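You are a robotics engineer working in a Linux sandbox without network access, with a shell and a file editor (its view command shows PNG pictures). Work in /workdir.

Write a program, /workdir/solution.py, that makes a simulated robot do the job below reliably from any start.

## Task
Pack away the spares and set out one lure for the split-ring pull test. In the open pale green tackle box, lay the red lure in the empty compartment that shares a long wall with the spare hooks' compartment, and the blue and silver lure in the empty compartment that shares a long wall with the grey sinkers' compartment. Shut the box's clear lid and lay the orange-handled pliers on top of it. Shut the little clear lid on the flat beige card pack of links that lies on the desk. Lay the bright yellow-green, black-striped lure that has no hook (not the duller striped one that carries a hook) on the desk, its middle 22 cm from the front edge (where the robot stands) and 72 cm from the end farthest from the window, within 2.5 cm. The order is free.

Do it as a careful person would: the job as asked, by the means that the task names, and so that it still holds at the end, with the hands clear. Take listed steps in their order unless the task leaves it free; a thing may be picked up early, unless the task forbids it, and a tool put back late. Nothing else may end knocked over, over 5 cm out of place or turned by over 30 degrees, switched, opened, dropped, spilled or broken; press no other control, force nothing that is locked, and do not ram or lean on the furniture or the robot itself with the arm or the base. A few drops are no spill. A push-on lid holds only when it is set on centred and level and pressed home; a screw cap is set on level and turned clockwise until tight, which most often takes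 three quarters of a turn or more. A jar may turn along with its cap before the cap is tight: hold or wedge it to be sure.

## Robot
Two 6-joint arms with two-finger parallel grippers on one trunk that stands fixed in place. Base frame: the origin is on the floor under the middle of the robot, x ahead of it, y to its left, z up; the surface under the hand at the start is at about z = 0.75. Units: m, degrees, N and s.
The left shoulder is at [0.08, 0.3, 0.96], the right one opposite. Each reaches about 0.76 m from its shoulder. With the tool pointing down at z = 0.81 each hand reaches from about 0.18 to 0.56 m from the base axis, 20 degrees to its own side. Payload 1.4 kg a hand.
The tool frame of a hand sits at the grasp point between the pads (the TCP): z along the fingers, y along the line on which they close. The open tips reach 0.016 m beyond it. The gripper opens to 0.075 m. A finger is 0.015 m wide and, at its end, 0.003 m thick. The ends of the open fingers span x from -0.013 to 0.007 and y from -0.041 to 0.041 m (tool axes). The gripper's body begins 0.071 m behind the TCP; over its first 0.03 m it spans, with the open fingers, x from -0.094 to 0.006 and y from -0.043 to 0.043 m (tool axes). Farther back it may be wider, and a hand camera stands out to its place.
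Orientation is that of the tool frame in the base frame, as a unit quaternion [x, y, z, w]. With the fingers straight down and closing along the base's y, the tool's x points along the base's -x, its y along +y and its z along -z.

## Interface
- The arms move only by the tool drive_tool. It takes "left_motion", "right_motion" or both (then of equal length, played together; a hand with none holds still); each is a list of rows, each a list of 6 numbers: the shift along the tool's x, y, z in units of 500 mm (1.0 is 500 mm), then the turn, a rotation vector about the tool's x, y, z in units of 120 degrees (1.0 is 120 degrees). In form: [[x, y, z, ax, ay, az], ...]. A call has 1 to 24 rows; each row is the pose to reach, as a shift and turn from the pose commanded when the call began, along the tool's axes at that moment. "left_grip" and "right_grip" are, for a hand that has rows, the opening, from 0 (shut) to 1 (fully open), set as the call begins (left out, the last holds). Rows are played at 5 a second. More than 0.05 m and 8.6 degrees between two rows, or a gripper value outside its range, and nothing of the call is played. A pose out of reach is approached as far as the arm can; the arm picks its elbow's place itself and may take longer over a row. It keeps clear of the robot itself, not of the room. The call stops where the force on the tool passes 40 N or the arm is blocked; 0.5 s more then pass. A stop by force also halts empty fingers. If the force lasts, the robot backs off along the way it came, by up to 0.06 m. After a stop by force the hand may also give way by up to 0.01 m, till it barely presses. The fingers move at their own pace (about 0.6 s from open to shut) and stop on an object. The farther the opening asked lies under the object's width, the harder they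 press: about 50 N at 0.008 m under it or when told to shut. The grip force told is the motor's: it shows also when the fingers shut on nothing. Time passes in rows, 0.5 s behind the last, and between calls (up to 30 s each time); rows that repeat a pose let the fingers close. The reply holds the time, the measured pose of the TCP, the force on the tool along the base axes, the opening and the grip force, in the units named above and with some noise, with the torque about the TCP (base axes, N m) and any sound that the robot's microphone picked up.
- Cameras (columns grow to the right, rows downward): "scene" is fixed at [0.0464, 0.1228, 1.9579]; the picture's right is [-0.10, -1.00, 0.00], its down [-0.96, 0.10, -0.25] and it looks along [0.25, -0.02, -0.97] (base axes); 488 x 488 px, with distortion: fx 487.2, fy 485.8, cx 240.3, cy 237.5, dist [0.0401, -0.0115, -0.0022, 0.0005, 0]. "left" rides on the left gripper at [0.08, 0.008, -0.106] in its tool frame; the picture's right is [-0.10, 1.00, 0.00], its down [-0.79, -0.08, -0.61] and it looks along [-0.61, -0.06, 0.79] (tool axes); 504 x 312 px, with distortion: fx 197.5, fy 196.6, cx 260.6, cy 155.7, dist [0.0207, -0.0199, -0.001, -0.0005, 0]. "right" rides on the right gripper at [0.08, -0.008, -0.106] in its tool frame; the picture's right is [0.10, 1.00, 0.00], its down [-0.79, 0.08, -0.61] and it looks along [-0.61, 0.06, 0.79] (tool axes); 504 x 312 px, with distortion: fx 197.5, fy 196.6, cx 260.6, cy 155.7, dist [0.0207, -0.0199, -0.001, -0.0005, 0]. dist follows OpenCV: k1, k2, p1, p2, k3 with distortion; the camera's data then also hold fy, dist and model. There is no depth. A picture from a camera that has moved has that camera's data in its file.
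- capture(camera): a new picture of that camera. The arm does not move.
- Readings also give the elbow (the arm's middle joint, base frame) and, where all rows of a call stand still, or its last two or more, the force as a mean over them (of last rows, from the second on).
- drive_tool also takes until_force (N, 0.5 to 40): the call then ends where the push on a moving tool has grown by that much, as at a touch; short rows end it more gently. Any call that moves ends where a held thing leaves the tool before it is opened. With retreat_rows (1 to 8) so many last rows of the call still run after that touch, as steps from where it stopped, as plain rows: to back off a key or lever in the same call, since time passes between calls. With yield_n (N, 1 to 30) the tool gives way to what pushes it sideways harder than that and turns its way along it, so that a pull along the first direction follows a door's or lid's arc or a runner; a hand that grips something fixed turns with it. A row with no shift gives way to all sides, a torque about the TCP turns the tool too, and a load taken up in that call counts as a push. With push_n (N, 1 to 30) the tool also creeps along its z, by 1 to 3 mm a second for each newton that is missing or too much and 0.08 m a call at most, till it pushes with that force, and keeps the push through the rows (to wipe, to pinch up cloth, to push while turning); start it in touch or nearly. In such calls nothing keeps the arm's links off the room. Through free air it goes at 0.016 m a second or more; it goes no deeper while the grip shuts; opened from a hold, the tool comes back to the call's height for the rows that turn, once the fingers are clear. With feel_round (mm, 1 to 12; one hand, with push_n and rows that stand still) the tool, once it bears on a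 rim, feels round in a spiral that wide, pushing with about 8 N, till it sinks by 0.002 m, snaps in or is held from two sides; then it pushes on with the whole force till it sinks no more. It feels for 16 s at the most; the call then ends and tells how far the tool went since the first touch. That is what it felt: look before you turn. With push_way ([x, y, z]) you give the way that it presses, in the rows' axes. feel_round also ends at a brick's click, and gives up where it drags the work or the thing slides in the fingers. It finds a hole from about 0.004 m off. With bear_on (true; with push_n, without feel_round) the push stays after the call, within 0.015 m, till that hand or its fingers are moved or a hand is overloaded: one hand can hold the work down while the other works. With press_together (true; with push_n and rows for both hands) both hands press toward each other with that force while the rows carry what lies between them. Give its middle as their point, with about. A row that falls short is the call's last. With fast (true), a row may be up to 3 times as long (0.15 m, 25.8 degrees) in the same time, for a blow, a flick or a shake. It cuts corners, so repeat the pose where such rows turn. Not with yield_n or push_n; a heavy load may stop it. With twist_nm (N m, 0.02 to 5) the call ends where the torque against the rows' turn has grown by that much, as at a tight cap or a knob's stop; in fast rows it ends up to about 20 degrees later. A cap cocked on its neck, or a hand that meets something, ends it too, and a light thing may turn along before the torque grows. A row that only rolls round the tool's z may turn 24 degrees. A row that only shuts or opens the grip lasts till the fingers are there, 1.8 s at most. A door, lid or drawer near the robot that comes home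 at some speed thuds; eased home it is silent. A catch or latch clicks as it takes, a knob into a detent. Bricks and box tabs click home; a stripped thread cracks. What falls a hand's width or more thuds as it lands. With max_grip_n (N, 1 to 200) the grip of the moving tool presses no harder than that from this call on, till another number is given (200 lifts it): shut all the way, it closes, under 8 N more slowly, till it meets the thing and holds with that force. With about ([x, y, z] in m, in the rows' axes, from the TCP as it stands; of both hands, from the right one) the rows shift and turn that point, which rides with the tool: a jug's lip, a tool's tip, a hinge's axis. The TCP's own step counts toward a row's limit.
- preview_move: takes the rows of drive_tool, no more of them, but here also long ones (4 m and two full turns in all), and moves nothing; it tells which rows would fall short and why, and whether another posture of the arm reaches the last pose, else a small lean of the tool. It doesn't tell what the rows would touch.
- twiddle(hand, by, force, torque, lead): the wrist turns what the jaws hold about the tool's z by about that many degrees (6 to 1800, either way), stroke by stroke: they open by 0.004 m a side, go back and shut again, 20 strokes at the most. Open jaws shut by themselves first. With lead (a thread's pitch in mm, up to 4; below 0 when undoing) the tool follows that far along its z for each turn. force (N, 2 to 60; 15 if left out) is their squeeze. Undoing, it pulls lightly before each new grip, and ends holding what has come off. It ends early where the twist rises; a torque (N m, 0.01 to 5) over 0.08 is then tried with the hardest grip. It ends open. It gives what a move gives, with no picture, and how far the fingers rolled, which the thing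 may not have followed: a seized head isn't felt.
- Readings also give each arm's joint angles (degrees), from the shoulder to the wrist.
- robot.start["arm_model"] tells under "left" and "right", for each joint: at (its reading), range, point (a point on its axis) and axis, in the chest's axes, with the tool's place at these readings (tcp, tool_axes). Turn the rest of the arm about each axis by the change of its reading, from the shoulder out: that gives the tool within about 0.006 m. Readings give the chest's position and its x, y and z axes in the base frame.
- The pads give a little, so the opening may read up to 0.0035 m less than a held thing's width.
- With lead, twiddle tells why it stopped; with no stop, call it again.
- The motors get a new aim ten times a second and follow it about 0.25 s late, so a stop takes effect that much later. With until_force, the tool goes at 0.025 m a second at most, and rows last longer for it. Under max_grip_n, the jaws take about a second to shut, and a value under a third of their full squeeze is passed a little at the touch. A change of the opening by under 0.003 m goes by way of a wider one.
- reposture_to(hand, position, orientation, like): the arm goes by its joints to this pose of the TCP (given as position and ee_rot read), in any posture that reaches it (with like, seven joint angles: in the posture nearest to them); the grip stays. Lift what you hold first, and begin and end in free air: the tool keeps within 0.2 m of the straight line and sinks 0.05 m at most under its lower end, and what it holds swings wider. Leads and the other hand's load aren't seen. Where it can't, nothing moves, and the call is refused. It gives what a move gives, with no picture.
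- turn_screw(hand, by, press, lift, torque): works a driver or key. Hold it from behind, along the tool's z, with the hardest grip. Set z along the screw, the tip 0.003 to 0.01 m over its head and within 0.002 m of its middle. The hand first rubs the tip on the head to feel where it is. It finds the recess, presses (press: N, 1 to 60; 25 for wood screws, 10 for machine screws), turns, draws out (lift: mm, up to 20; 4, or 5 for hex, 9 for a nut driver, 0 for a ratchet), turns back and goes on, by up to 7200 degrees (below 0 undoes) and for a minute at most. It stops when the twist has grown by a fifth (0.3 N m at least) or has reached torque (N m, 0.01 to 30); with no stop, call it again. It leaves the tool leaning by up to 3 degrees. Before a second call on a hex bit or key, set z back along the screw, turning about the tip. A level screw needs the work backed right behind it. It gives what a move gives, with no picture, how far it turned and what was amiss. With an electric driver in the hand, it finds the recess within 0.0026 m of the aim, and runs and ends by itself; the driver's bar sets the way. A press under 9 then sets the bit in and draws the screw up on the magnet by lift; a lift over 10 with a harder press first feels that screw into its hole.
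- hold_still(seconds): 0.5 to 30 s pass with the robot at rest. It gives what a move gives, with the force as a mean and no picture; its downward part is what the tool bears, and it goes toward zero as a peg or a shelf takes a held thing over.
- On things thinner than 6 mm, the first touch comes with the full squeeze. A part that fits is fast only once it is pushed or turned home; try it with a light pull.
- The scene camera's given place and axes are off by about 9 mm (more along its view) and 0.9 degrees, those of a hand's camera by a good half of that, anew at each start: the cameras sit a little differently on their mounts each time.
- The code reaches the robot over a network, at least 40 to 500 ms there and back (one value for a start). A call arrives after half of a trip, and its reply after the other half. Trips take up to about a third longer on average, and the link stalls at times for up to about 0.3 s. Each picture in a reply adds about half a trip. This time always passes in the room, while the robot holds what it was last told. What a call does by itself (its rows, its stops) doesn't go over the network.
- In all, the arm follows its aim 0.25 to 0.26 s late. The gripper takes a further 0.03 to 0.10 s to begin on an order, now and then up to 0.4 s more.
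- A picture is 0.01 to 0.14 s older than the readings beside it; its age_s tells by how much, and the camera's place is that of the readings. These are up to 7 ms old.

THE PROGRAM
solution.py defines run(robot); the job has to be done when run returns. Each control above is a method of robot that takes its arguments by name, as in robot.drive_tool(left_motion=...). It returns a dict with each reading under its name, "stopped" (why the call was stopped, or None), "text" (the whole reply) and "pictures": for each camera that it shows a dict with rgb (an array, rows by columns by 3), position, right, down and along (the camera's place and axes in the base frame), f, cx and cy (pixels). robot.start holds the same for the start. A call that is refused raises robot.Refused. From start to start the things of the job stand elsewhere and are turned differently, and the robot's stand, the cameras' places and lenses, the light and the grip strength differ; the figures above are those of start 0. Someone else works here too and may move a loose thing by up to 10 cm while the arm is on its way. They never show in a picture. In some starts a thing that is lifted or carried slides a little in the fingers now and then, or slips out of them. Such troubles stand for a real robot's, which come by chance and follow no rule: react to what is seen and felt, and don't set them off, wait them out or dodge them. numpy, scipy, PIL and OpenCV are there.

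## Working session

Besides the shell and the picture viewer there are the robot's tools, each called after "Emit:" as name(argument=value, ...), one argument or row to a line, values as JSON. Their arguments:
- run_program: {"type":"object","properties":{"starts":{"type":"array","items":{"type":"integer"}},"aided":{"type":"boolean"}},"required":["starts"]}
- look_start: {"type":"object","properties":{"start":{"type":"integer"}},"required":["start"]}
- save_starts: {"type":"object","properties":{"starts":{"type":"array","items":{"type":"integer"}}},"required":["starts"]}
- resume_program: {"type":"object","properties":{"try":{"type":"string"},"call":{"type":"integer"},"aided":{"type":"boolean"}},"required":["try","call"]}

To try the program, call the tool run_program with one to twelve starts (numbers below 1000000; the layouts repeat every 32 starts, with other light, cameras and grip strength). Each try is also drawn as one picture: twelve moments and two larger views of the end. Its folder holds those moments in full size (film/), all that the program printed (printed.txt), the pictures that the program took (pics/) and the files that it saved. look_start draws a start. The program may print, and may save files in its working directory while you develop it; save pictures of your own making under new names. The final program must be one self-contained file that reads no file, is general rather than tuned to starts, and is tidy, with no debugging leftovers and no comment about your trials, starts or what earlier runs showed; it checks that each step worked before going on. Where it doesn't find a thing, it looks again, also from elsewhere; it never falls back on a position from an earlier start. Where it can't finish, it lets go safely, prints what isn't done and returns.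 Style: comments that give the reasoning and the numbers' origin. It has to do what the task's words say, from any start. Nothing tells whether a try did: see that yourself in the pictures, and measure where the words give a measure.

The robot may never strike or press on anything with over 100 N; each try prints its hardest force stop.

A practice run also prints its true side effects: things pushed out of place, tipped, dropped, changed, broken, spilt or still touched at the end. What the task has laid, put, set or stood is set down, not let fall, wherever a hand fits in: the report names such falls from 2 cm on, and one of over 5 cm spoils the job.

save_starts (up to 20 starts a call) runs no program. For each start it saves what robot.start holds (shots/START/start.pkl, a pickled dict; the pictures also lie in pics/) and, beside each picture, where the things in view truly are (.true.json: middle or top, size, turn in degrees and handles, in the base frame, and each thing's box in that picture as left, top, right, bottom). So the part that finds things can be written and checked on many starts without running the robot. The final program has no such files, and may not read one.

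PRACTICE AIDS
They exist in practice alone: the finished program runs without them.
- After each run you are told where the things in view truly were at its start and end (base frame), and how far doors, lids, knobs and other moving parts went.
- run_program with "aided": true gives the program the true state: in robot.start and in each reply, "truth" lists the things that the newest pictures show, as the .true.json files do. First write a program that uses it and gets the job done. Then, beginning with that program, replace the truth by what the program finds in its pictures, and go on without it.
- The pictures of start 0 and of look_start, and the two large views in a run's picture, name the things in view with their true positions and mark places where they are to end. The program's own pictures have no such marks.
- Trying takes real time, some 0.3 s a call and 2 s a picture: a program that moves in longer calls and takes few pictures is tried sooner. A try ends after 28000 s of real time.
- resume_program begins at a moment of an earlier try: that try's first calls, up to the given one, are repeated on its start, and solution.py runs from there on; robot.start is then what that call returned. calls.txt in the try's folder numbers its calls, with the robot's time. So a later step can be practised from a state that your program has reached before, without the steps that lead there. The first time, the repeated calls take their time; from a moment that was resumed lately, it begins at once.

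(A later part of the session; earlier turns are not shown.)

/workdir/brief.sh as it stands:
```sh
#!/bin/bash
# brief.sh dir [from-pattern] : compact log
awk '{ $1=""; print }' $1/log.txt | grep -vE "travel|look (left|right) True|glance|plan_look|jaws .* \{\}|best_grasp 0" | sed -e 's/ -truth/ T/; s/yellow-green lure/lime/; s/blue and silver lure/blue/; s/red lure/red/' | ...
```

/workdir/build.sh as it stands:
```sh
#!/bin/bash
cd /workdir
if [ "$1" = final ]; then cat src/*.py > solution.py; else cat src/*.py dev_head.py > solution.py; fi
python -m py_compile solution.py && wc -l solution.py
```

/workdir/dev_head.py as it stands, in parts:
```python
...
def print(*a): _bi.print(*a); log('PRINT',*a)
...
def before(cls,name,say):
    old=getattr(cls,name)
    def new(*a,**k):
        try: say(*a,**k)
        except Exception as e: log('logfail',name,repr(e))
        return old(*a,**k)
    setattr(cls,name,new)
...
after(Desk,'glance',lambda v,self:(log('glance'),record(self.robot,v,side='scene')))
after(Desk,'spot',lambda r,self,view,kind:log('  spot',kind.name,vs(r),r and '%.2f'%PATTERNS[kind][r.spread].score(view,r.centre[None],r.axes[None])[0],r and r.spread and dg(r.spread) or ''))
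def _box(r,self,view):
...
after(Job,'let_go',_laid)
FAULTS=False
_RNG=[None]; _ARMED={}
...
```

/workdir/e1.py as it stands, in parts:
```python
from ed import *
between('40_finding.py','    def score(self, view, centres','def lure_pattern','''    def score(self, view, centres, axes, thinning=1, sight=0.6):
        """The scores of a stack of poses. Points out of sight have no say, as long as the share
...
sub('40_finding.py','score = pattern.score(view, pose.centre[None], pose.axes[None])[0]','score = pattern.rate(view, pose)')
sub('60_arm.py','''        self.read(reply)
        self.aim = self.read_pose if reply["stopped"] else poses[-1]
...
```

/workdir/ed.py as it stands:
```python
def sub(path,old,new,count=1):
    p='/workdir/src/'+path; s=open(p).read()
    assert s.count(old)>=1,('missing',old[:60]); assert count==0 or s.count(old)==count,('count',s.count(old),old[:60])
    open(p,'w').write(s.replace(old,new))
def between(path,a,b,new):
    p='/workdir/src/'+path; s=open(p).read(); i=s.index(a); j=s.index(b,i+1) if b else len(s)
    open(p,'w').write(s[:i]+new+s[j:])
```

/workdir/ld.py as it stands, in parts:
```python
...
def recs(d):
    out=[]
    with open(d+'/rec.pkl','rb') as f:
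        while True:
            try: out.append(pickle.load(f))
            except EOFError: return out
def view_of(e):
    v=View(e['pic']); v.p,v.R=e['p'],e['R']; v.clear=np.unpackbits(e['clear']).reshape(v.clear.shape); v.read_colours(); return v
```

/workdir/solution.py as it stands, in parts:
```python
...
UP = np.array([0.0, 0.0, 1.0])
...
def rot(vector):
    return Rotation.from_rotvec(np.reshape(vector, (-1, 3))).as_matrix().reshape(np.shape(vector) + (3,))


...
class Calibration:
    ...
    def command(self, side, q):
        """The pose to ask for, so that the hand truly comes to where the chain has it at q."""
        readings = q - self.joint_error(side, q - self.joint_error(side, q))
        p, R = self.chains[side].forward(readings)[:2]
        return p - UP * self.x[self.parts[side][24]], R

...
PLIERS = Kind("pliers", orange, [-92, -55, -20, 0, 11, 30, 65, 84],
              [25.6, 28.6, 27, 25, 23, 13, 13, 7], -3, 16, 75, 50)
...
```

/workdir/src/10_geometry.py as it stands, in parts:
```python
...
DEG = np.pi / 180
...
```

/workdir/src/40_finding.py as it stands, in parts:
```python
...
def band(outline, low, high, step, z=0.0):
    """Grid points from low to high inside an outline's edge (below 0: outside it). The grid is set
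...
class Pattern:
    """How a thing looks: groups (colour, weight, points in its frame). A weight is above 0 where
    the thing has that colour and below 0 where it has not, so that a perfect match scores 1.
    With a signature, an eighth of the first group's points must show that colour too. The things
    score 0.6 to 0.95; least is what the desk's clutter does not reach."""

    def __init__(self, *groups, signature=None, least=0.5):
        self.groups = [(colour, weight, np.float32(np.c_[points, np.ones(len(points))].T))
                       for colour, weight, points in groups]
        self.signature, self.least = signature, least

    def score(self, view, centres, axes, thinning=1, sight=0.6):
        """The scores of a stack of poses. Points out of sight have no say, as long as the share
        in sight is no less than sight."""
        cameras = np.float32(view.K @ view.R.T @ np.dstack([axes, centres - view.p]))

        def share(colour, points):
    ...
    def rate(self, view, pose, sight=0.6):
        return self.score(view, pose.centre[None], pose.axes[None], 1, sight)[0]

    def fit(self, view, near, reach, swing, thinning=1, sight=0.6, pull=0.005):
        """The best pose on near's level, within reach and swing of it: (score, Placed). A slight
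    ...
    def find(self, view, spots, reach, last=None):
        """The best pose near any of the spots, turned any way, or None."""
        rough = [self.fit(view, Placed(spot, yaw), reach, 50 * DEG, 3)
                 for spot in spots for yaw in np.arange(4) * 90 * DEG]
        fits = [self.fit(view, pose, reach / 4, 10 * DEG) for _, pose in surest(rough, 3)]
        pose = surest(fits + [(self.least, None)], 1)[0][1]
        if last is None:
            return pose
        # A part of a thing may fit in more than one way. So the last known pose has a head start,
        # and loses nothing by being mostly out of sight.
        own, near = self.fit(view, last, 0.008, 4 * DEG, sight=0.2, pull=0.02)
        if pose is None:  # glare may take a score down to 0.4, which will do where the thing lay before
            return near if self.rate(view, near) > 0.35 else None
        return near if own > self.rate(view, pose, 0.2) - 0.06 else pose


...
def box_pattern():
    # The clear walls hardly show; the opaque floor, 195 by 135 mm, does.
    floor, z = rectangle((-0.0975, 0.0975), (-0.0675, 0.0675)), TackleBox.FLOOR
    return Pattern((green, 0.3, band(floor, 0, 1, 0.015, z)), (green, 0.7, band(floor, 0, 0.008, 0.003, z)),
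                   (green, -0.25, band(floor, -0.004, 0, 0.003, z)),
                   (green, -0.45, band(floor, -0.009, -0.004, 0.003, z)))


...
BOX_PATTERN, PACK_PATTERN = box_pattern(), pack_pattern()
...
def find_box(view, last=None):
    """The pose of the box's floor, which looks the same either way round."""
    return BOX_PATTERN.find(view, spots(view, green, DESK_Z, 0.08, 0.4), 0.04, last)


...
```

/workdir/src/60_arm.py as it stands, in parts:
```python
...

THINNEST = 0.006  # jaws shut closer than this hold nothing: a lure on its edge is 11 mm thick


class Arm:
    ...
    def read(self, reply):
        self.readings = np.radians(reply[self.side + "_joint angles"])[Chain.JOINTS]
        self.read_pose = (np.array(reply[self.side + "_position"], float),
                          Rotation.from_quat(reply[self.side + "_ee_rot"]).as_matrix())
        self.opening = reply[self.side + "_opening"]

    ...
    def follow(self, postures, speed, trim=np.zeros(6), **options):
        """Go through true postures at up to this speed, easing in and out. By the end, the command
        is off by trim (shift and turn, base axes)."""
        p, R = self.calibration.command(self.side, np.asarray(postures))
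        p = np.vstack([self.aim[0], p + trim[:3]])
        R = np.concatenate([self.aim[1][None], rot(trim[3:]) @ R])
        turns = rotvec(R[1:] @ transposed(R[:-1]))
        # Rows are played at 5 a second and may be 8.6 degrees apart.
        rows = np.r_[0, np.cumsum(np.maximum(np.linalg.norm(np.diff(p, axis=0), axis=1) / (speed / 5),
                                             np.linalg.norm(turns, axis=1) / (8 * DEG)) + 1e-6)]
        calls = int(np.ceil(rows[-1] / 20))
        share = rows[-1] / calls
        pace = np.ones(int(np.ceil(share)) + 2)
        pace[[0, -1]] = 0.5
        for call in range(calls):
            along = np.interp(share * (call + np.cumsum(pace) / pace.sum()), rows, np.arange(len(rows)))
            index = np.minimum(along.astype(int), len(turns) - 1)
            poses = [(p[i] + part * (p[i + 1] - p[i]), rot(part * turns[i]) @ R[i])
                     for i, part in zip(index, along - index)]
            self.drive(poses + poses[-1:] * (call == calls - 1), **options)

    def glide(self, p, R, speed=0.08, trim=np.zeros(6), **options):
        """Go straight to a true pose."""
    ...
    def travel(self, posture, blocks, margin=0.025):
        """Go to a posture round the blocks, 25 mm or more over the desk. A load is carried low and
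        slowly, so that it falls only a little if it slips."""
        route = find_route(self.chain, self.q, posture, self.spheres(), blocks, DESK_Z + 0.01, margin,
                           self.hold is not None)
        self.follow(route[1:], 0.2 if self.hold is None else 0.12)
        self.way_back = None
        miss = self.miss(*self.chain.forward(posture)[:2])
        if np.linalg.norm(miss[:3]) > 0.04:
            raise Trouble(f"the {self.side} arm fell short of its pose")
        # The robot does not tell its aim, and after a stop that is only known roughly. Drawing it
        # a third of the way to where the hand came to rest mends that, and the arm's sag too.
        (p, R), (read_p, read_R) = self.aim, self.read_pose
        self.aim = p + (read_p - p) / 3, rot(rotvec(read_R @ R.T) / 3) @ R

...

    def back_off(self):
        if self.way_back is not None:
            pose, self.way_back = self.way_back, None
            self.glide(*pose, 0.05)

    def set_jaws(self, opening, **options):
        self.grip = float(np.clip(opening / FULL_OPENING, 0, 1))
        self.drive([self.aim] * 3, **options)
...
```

View /workdir/runs/013_start16/film.png

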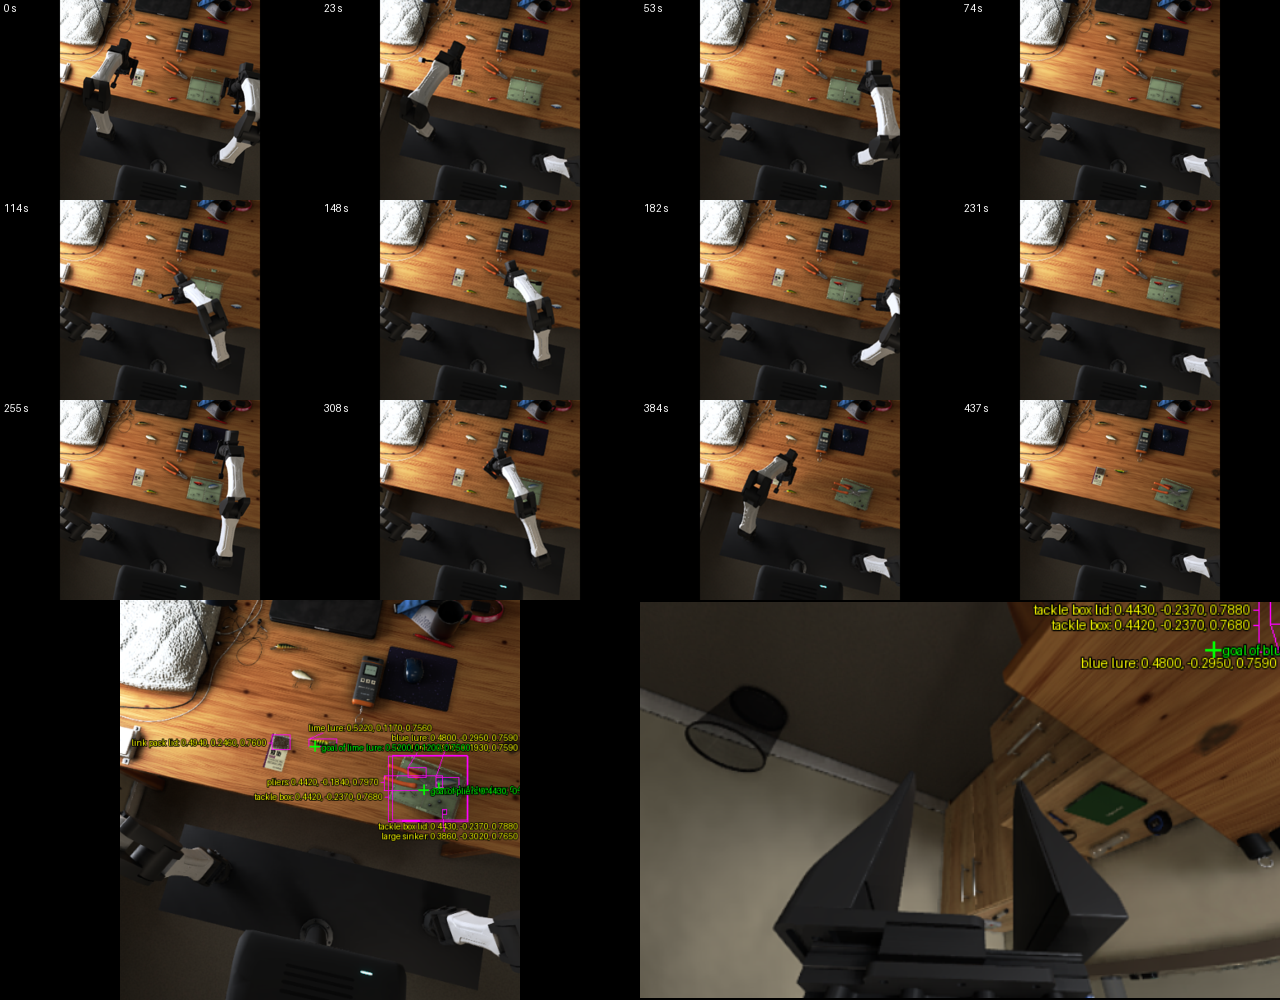

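```bash
cd /workdir && cat > t18.py <<'EOF'
import sys
exec(open('ld.py').read())
for d in sys.argv[1:]:
    last=None; out=[]
    for e in recs(d):
        v=view_of(e)
        if e['side']=='scene' and last is None:
            last=find_box(v)
        elif last is not None:
            if e['side']!='scene' and np.linalg.norm((e['pose'][0]-last.centre)[:2])>0.2: continue
            own,near=BOX_PATTERN.fit(v,last,0.008,4*DEG,sight=0.2,pull=0.02)
            st=BOX_PATTERN.rate(v,near)
            if st<0.62 or own<0.66: out.append('%s%d:%.2f/%.2f'%(e['side'][0].upper() if e['side']=='scene' or not e['hold'] else e['hold'][0][0],e['call'],own,st))
            if e['side']=='scene' and st>0.5: last=near
    print(d[5:],*out)
EOF
export OMP_NUM_THREADS=1; (python t18.py runs/013_* runs/012_start1* > o1.txt &  python t18.py runs/012_start[349]* runs/011_start[3568] > o2.txt; wait); cat o1.txt o2.txt; grep -h "glide" runs/01[23]_*/log.txt | awk '{gsub(/[()]/,""); print $12}' | sort -n | awk '{a[NR]=$1} END{print a[1],a[int(NR*0.02)],a[int(NR*0.5)],a[int(NR*0.9)],a[int(NR*0.98)],a[NR]}';  grep -h "travel" runs/01[23]_*/log.txt | awk '{gsub(/[()]/,""); print $12}' | sort -n | awk '{a[NR]=$1} END{print a[1],a[int(NR*0.02)],a[int(NR*0.5)],a[int(NR*0.9)],a[int(NR*0.98)],a[NR]}'; grep -h -B1 "take True opening 4" runs/01[23]_*/log.txt | grep glide | cut -c16-110
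```

```text
013_start13 R18:0.60/0.62 R20:0.55/0.48 R22:0.52/0.41 S24:0.49/0.52 R89:-0.00/0.00 S90:0.84/0.44 S143:0.62/0.62
013_start15 R18:0.34/0.35 R20:0.32/0.34 R22:0.24/0.29 S24:0.32/0.33 R26:0.26/0.31 R29:0.33/0.39 r42:0.43/0.36 R48:0.37/0.34 R50:0.27/0.27 R52:0.33/0.35 S63:0.29/0.30 R65:0.24/0.24 R67:0.21/0.16 b74:0.50/0.46 R80:0.49/0.47 S82:0.26/0.30 S83:0.26/0.31 R86:-0.00/0.00 S87:0.29/0.34 S94:0.32/0.33 R96:0.29/0.33 R98:0.26/0.31 p110:0.09/0.03 S111:0.30/0.18 L117:0.21/0.26 S141:0.27/0.28 S160:0.26/0.28
013_start16 R18:0.52/0.54 R20:0.58/0.60 R22:0.46/0.51 S24:0.51/0.54 R26:0.55/0.57 r40:0.61/0.55 R46:0.59/0.55 R49:0.61/0.64 R54:-0.00/-0.00 b64:0.52/0.53 R70:0.52/0.52 S72:0.52/0.55 R76:-0.00/0.00 R87:-0.00/0.00 p96:0.56/0.38 p98:0.58/0.41 p100:0.56/0.42 R106:0.40/0.43 S136:0.31/0.33
013_start17 R18:0.64/0.58 R20:0.64/0.65 R22:0.50/0.53 S24:0.55/0.57 R26:0.54/0.56 r37:0.63/0.53 R43:0.60/0.58 R46:0.63/0.64 S63:0.50/0.51 R65:0.58/0.48 R67:0.64/0.44 b74:0.52/0.50 R80:0.47/0.48 S82:0.53/0.57 p105:0.83/0.48
012_start10 R29:-0.00/0.00 R46:0.85/0.31 R48:0.77/0.26 p86:0.81/0.44 S121:0.60/0.60
012_start11 R71:-0.00/0.00 p89:0.73/0.31 S90:0.86/0.52 S124:0.65/0.65
012_start12 R20:0.01/0.01 p91:0.90/0.58 p117:0.75/0.47
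012_start34 R16:0.37/0.43 R18:0.42/0.43 R20:0.43/0.45 R22:0.41/0.47 S24:0.32/0.38 R26:0.43/0.43 r39:0.48/0.40 R45:0.46/0.42 R48:0.29/0.34 b61:0.36/0.39 R67:0.38/0.40 S69:0.23/0.26 S70:0.23/0.26 R73:-0.00/0.00 S74:0.30/0.32 S80:0.23/0.28 p92:0.56/0.31 R98:0.37/0.38 S128:0.14/0.15
012_start4 R65:0.64/0.66 R71:0.14/0.05 S72:0.90/0.51 S125:0.63/0.63
012_start9 R18:0.32/0.19 R20:0.31/0.16 R22:0.23/0.29 S24:0.25/0.25 R26:0.24/0.25 R28:0.18/0.14 R30:0.07/0.02 r37:0.32/0.32 R43:0.28/0.30 R46:0.21/0.23 b59:0.24/0.25 R65:0.24/0.26 S67:0.23/0.26 S68:0.23/0.25 R71:-0.00/0.00 S72:0.11/0.03 S79:0.26/0.28 p90:0.34/0.27 L96:0.30/0.31 S124:0.13/0.15
011_start3 R18:0.72/0.61 R22:0.54/0.59 S24:0.61/0.62 R27:0.62/0.62 r40:0.58/0.53 R46:0.63/0.58 b57:0.62/0.63 R63:0.53/0.55 S65:0.59/0.59 R69:0.60/0.63 S76:0.58/0.58 p89:0.54/0.47 L95:0.53/0.56 S123:0.52/0.52
011_start5 R18:0.75/0.43 R20:0.80/0.59 R54:0.89/0.47 R56:0.87/0.41 R70:0.66/0.68 p94:0.86/0.49
011_start6 R20:0.58/0.33 R22:0.42/0.45 S24:0.42/0.43 R26:0.34/0.37 R28:0.38/0.30 R30:0.37/0.17 r37:0.48/0.41 R43:0.44/0.42 R46:0.51/0.53 b59:0.34/0.32 R65:0.30/0.33 S67:0.33/0.35 R70:-0.00/0.00 S71:0.30/0.12 S77:0.38/0.39 L79:0.42/0.44 L81:0.44/0.39 p88:0.36/0.13 S89:0.43/0.29 L95:0.40/0.42 S123:0.30/0.32
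011_start8 R18:0.55/0.56 R20:0.41/0.42 R22:0.44/0.45 S24:0.45/0.46 R26:0.53/0.54 R29:0.41/0.42 r42:0.49/0.40 R48:0.56/0.53 R50:0.60/0.34 b59:0.52/0.45 R65:0.55/0.51 S67:0.52/0.52 R70:-0.00/0.00 S71:0.58/0.27 S78:0.51/0.52 S79:0.52/0.52 S80:0.52/0.52 S84:0.58/0.36 S90:0.51/0.51 S91:0.51/0.51 R94:0.49/0.49 S100:0.51/0.51 S101:0.51/0.51 p112:0.64/0.64 R121:0.70/0.53 R123:0.66/0.39 p130:0.22/0.11 S131:0.49/0.26 R137:0.43/0.44 S168:0.39/0.39
-29.9 -15.5 -0.2 8.5 14.5 23.2
-9.4 -7.0 0.1 5.7 10.7 17.9
   glide left (556.4 91.7 827.4) miss (4.6 -4.6 20.4) (-1.5 -1.9 0.4) F [6.6, -3.3, -3.2] o 47.
   glide left (508.2 123.2 822.7) miss (4.8 -0.5 15.4) (-0.7 -1.7 0.3) F [3.2, -1.9, -3.5] o 46
   glide left (480.9 167.9 821.2) miss (4.5 -2.3 17.7) (-0.9 -1.9 0.4) F [-1.4, 0.4, -4.8] o 48
   glide right (438.3 -210.3 821.4) miss (3.2 2.1 14.5) (0.4 -1.3 -0.1) F [0.6, 1.0, -3.9] o 48
   glide right (520.2 7.8 824.5) miss (4.4 3.5 21.0) (1.5 -2.0 -0.2) F [7.0, 5.1, -3.5] o 48.4
   glide right (528.1 34.2 826.5) miss (7.2 3.2 23.2) (2.2 -2.3 0.2) F [6.2, 5.0, -2.6] o 47.4
   glide left (506.6 186.6 822.9) miss (6.1 1.1 15.4) (-0.6 -1.7 0.1) F [1.1, -1.1, -3.8] o 48.
   glide left (446.0 122.0 822.6) miss (3.2 -5.0 13.7) (-1.3 -1.7 -0.1) F [3.6, -0.8, -3.7] o 4
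   glide left (552.1 117.4 824.5) miss (6.2 1.4 17.5) (-1.1 -2.1 -0.0) F [5.4, -2.3, -3.6] o 47
   glide right (524.1 -13.5 823.4) miss (7.7 0.1 21.9) (1.3 -2.0 0.3) F [7.2, 5.8, -2.9] o 48.1
   glide right (469.7 64.1 823.0) miss (4.7 2.3 20.1) (1.4 -1.5 0.4) F [6.5, 6.1, -2.7] o 48.2
```

```bash
cd /workdir && sed -i "s/    for e in recs(d):/    for e in recs(d)[9:]:/" t18.py && export OMP_NUM_THREADS=1; (python t18.py runs/013_* runs/012_start1* > o1.txt &  python t18.py runs/012_start[349]* runs/011_start[3568] > o2.txt; wait); cat o1.txt o2.txt
```

```text
013_start13 R89:-0.00/0.00 S90:0.84/0.44 S143:0.62/0.62
013_start15 R52:0.63/0.64 R67:0.66/0.62 R86:-0.00/0.00 p110:0.19/0.05 S111:0.80/0.37
013_start16 R54:-0.00/-0.00 R76:-0.00/0.00 R87:-0.00/0.00 p96:0.56/0.38 p98:0.58/0.41 p100:0.56/0.42 R106:0.40/0.43 S136:0.31/0.33
013_start17 R67:0.95/0.58 p105:0.83/0.49
012_start10 R29:-0.00/0.00 R46:0.85/0.31 R48:0.77/0.26 p86:0.81/0.44 S121:0.60/0.60
012_start11 R52:0.45/0.42 R71:-0.00/0.00 p89:0.73/0.31 S90:0.86/0.52 S124:0.65/0.65
012_start12 p91:0.90/0.58 p117:0.75/0.47
012_start34 R73:-0.00/0.00 p92:0.84/0.53
012_start4 R65:0.64/0.66 R71:0.14/0.05 S72:0.90/0.51 S125:0.63/0.63
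012_start9 R65:0.66/0.68 R71:-0.00/0.00 S72:0.81/0.45 S124:0.63/0.63
011_start3 p89:0.74/0.60 L95:0.66/0.66
011_start5 R54:0.92/0.49 R56:0.92/0.44 p94:0.86/0.49
011_start6 R28:0.93/0.51 R30:0.79/0.29 R70:-0.00/0.00 S71:0.78/0.47 p88:0.66/0.21 S123:0.62/0.62
011_start8 R70:-0.00/0.00 S71:0.78/0.39 R83:-0.00/0.00 S84:0.80/0.50 R123:0.71/0.57 p130:0.75/0.30 S131:0.81/0.43 S168:0.61/0.61
```

```bash
cd /workdir && cat > e2.py <<'EOF'
from ed import *
sub('40_finding.py','''    With a signature, an eighth of the first group's points must show that colour too. The things
    score 0.6 to 0.95; least is what the desk's clutter does not reach."""

    def __init__(self, *groups, signature=None, least=0.5):
''','''    With a signature, an eighth of the first group's points must show that colour too. The things
    score 0.6 to 0.95; least is what the desk's clutter does not reach. Glare may take a small
    thing's score down to 0.4, so least_unmoved will do where it lay before."""

    def __init__(self, *groups, signature=None, least=0.5, least_unmoved=0.35):
''')
sub('40_finding.py','self.signature, self.least = signature, least\n','self.signature, self.least, self.least_unmoved = signature, least, least_unmoved\n')
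sub('40_finding.py','''        if pose is None:  # glare may take a score down to 0.4, which will do where the thing lay before
            return near if self.rate(view, near) > 0.35 else None
''','''        if pose is None:
            return near if own > self.least_unmoved and self.rate(view, near) > 0.3 else None
''')
sub('40_finding.py','''    # The clear walls hardly show; the opaque floor, 195 by 135 mm, does.
''','''    # The clear walls hardly show; the opaque floor, 195 by 135 mm, does. Shifted along its length
    # it still scores up to 0.6.
''')
sub('40_finding.py','(green, -0.45, band(floor, -0.009, -0.004, 0.003, z)))','(green, -0.45, band(floor, -0.009, -0.004, 0.003, z)), least_unmoved=0.65)')
sub('60_arm.py','''        """Go through true postures at up to this speed, easing in and out. By the end, the command
        is off by trim (shift and turn, base axes)."""
        p, R = self.calibration.command(self.side, np.asarray(postures))
        p = np.vstack([self.aim[0], p + trim[:3]])
        R = np.concatenate([self.aim[1][None], rot(trim[3:]) @ R])
''','''        """Go through true postures at up to this speed, easing in and out. The command is off by
        trim (shift and turn, base axes; one for all the postures or one for each)."""
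        p, R = self.calibration.command(self.side, np.asarray(postures))
        p = np.vstack([self.aim[0], p + trim[..., :3]])
        R = np.concatenate([self.aim[1][None], rot(trim[..., 3:]) @ R])
''')
sub('60_arm.py','''                           self.hold is not None)
        self.follow(route[1:], 0.2 if self.hold is None else 0.12)
''','''                           self.hold is not None)[1:]
        # What the hand hangs below its aim now, it would hang below the route; so the aim stays
        # that much higher till the last quarter.
        sag = max(self.aim[0][2] - self.read_pose[0][2], 0)
        trims = np.outer(np.minimum(np.linspace(4, 0, len(route)), 1), sag * RAISED)
        self.follow(route, 0.2 if self.hold is None else 0.12, trims)
''')
sub('60_arm.py','''    def back_off(self):
        if self.way_back is not None:
            pose, self.way_back = self.way_back, None
            self.glide(*pose, 0.05)
''','''    def back_off(self):
        """Go back the way it came. On its way up the hand trails by some 8 mm, and by 18 mm under
        the weight of the pliers."""
        if self.way_back is not None:
            pose, self.way_back = self.way_back, None
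            self.glide(*pose, 0.05, RAISED * (0.018 if self.hold and self.hold.kind is PLIERS else 0.008))
''')
sub('60_arm.py','''is 11 mm thick
''','''is 11 mm thick
RAISED = np.r_[UP, 0, 0, 0]  # as a trim of the command
''')
EOF
python e2.py && sed -i 's/PATTERNS\[kind\]\[r.spread\].score(view,r.centre\[None\],r.axes\[None\])\[0\]/PATTERNS[kind][r.spread].rate(view,r)/' dev_head.py && ./build.sh && sed -i 's/^FAULTS=False/FAULTS=True/' solution.py; for s in 13 15 17; do ./brief.sh runs/013_start$s | grep -v glide | grep -A12 "FAULT slip" | grep -E "FAULT|spot|take|plan_move|PRINT" | cut -c1-110; done | head -40
```

```text
2165 solution.py
 c36 t112 FAULT slip at 28 (365.9 -60.8 823.4)
 c39 t119 PRINT Trouble: the red slipped out of the fingers.
 c41 t126 spot red (370.0 -29.2 755.5) (42.3) T (1.0 10.8 -0.5) (0.3) 0.92
 c41 t126 spot blue (353.0 -398.2 755.5) (37.0) T (8.0 8.8 -0.5) (-1.0) 0.94
 c41 t126 spot lime (335.3 138.9 756.5) (270.4) T (-0.7 9.9 0.5) (0.4) 0.88
 c41 t126 spot pliers (470.1 114.0 758.0) (164.5) T (-4.9 4.0 0.0) (-0.5) 0.64
 c41 t126 plan_move red left None
 c44 t149 spot red (369.8 -29.6 755.5) (43.0) T (0.8 10.4 -0.5) (1.0) 0.92
 c46 t153 spot red (369.8 -29.1 755.5) (43.8) T (0.8 10.9 -0.5) (1.8) 0.91
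 c58 t155 FAULT slip at 8 (452.7 -330.3 819.1)
 c61 t162 PRINT Trouble: the blue slipped out of the fingers.
 c63 t166 spot red (536.3 -109.4 758.5) (89.6) T (9.3 7.6 -0.5) (0.6) 0.89
 c63 t166 spot blue (444.8 -334.9 755.5) (212.5) T (11.8 5.1 -0.5) (0.5) 0.95
 c63 t166 spot lime (450.7 157.6 756.5) (266.9) T (7.7 4.6 0.5) (-3.1) 0.90
 c63 t166 spot pliers (566.7 90.0 758.0) (294.0) T (13.7 9.0 0.0) (2.0) 0.76
 c63 t166 plan_move blue right None
 c65 t174 spot blue (445.5 -334.5 755.5) (212.9) T (12.5 5.5 -0.5) (0.9) 0.97
 c67 t177 spot blue (445.6 -334.3 755.5) (213.2) T (12.6 5.7 -0.5) (1.2) 0.96
 c136 t362 FAULT slip at 11 (457.9 150.8 825.6)
 c139 t369 PRINT Trouble: the lime slipped out of the fingers.
 c141 t373 spot lime (456.8 121.7 756.5) (-25.4) T (7.8 9.7 0.5) (-2.4) 0.81
 c141 t373 spot pliers (502.0 -161.0 798.0) (270.9) T (19.0 5.0 1.0) (1.9) 0.69
 c141 t373 plan_move lime left None
 c143 t393 spot lime (455.9 122.9 756.5) (-25.1) T (6.9 10.9 0.5) (-2.1) 0.90
 c145 t396 spot lime (456.5 122.6 756.5) (-25.5) T (7.5 10.6 0.5) (-2.5) 0.92
 c150 t407 take True opening 22.9 (3.8 -0.0 11.1)
 c58 t163 FAULT slip at 28 (406.9 -328.7 831.8)
 c61 t170 PRINT Trouble: the blue slipped out of the fingers.
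 c63 t174 spot red (444.7 -135.1 758.5) (85.3) T (-2.3 -11.1 -0.5) (-3.7) 0.83
 c63 t174 spot blue (426.0 -338.9 755.5) (166.9) T (-9.0 -9.9 -0.5) (-2.1) 0.93
 c63 t174 spot lime (342.7 142.0 756.5) (264.1) T (7.7 -11.0 0.5) (-5.9) 0.89
 c63 t174 spot pliers (483.1 88.9 758.0) (243.0) T (10.1 -16.1 0.0) (-2.0) 0.62
 c63 t174 plan_move blue right None
 c65 t186 spot blue (427.3 -339.7 755.5) (167.2) T (-7.7 -10.7 -0.5) (-1.8) 0.97
 c67 t190 spot blue (427.5 -339.6 755.5) (167.0) T (-7.5 -10.6 -0.5) (-2.0) 0.97
 c131 t382 FAULT slip at 17 (410.4 121.0 821.6)
 c134 t389 PRINT Trouble: the lime slipped out of the fingers.
 c136 t394 spot lime (412.8 116.3 756.5) (263.4) T (9.8 -13.7 0.5) (-5.6) 0.88
 c136 t394 spot pliers (401.9 -181.3 798.0) (268.0) T (5.9 -10.3 1.0) (-2.0) 0.67
 c136 t394 plan_move lime left None
```

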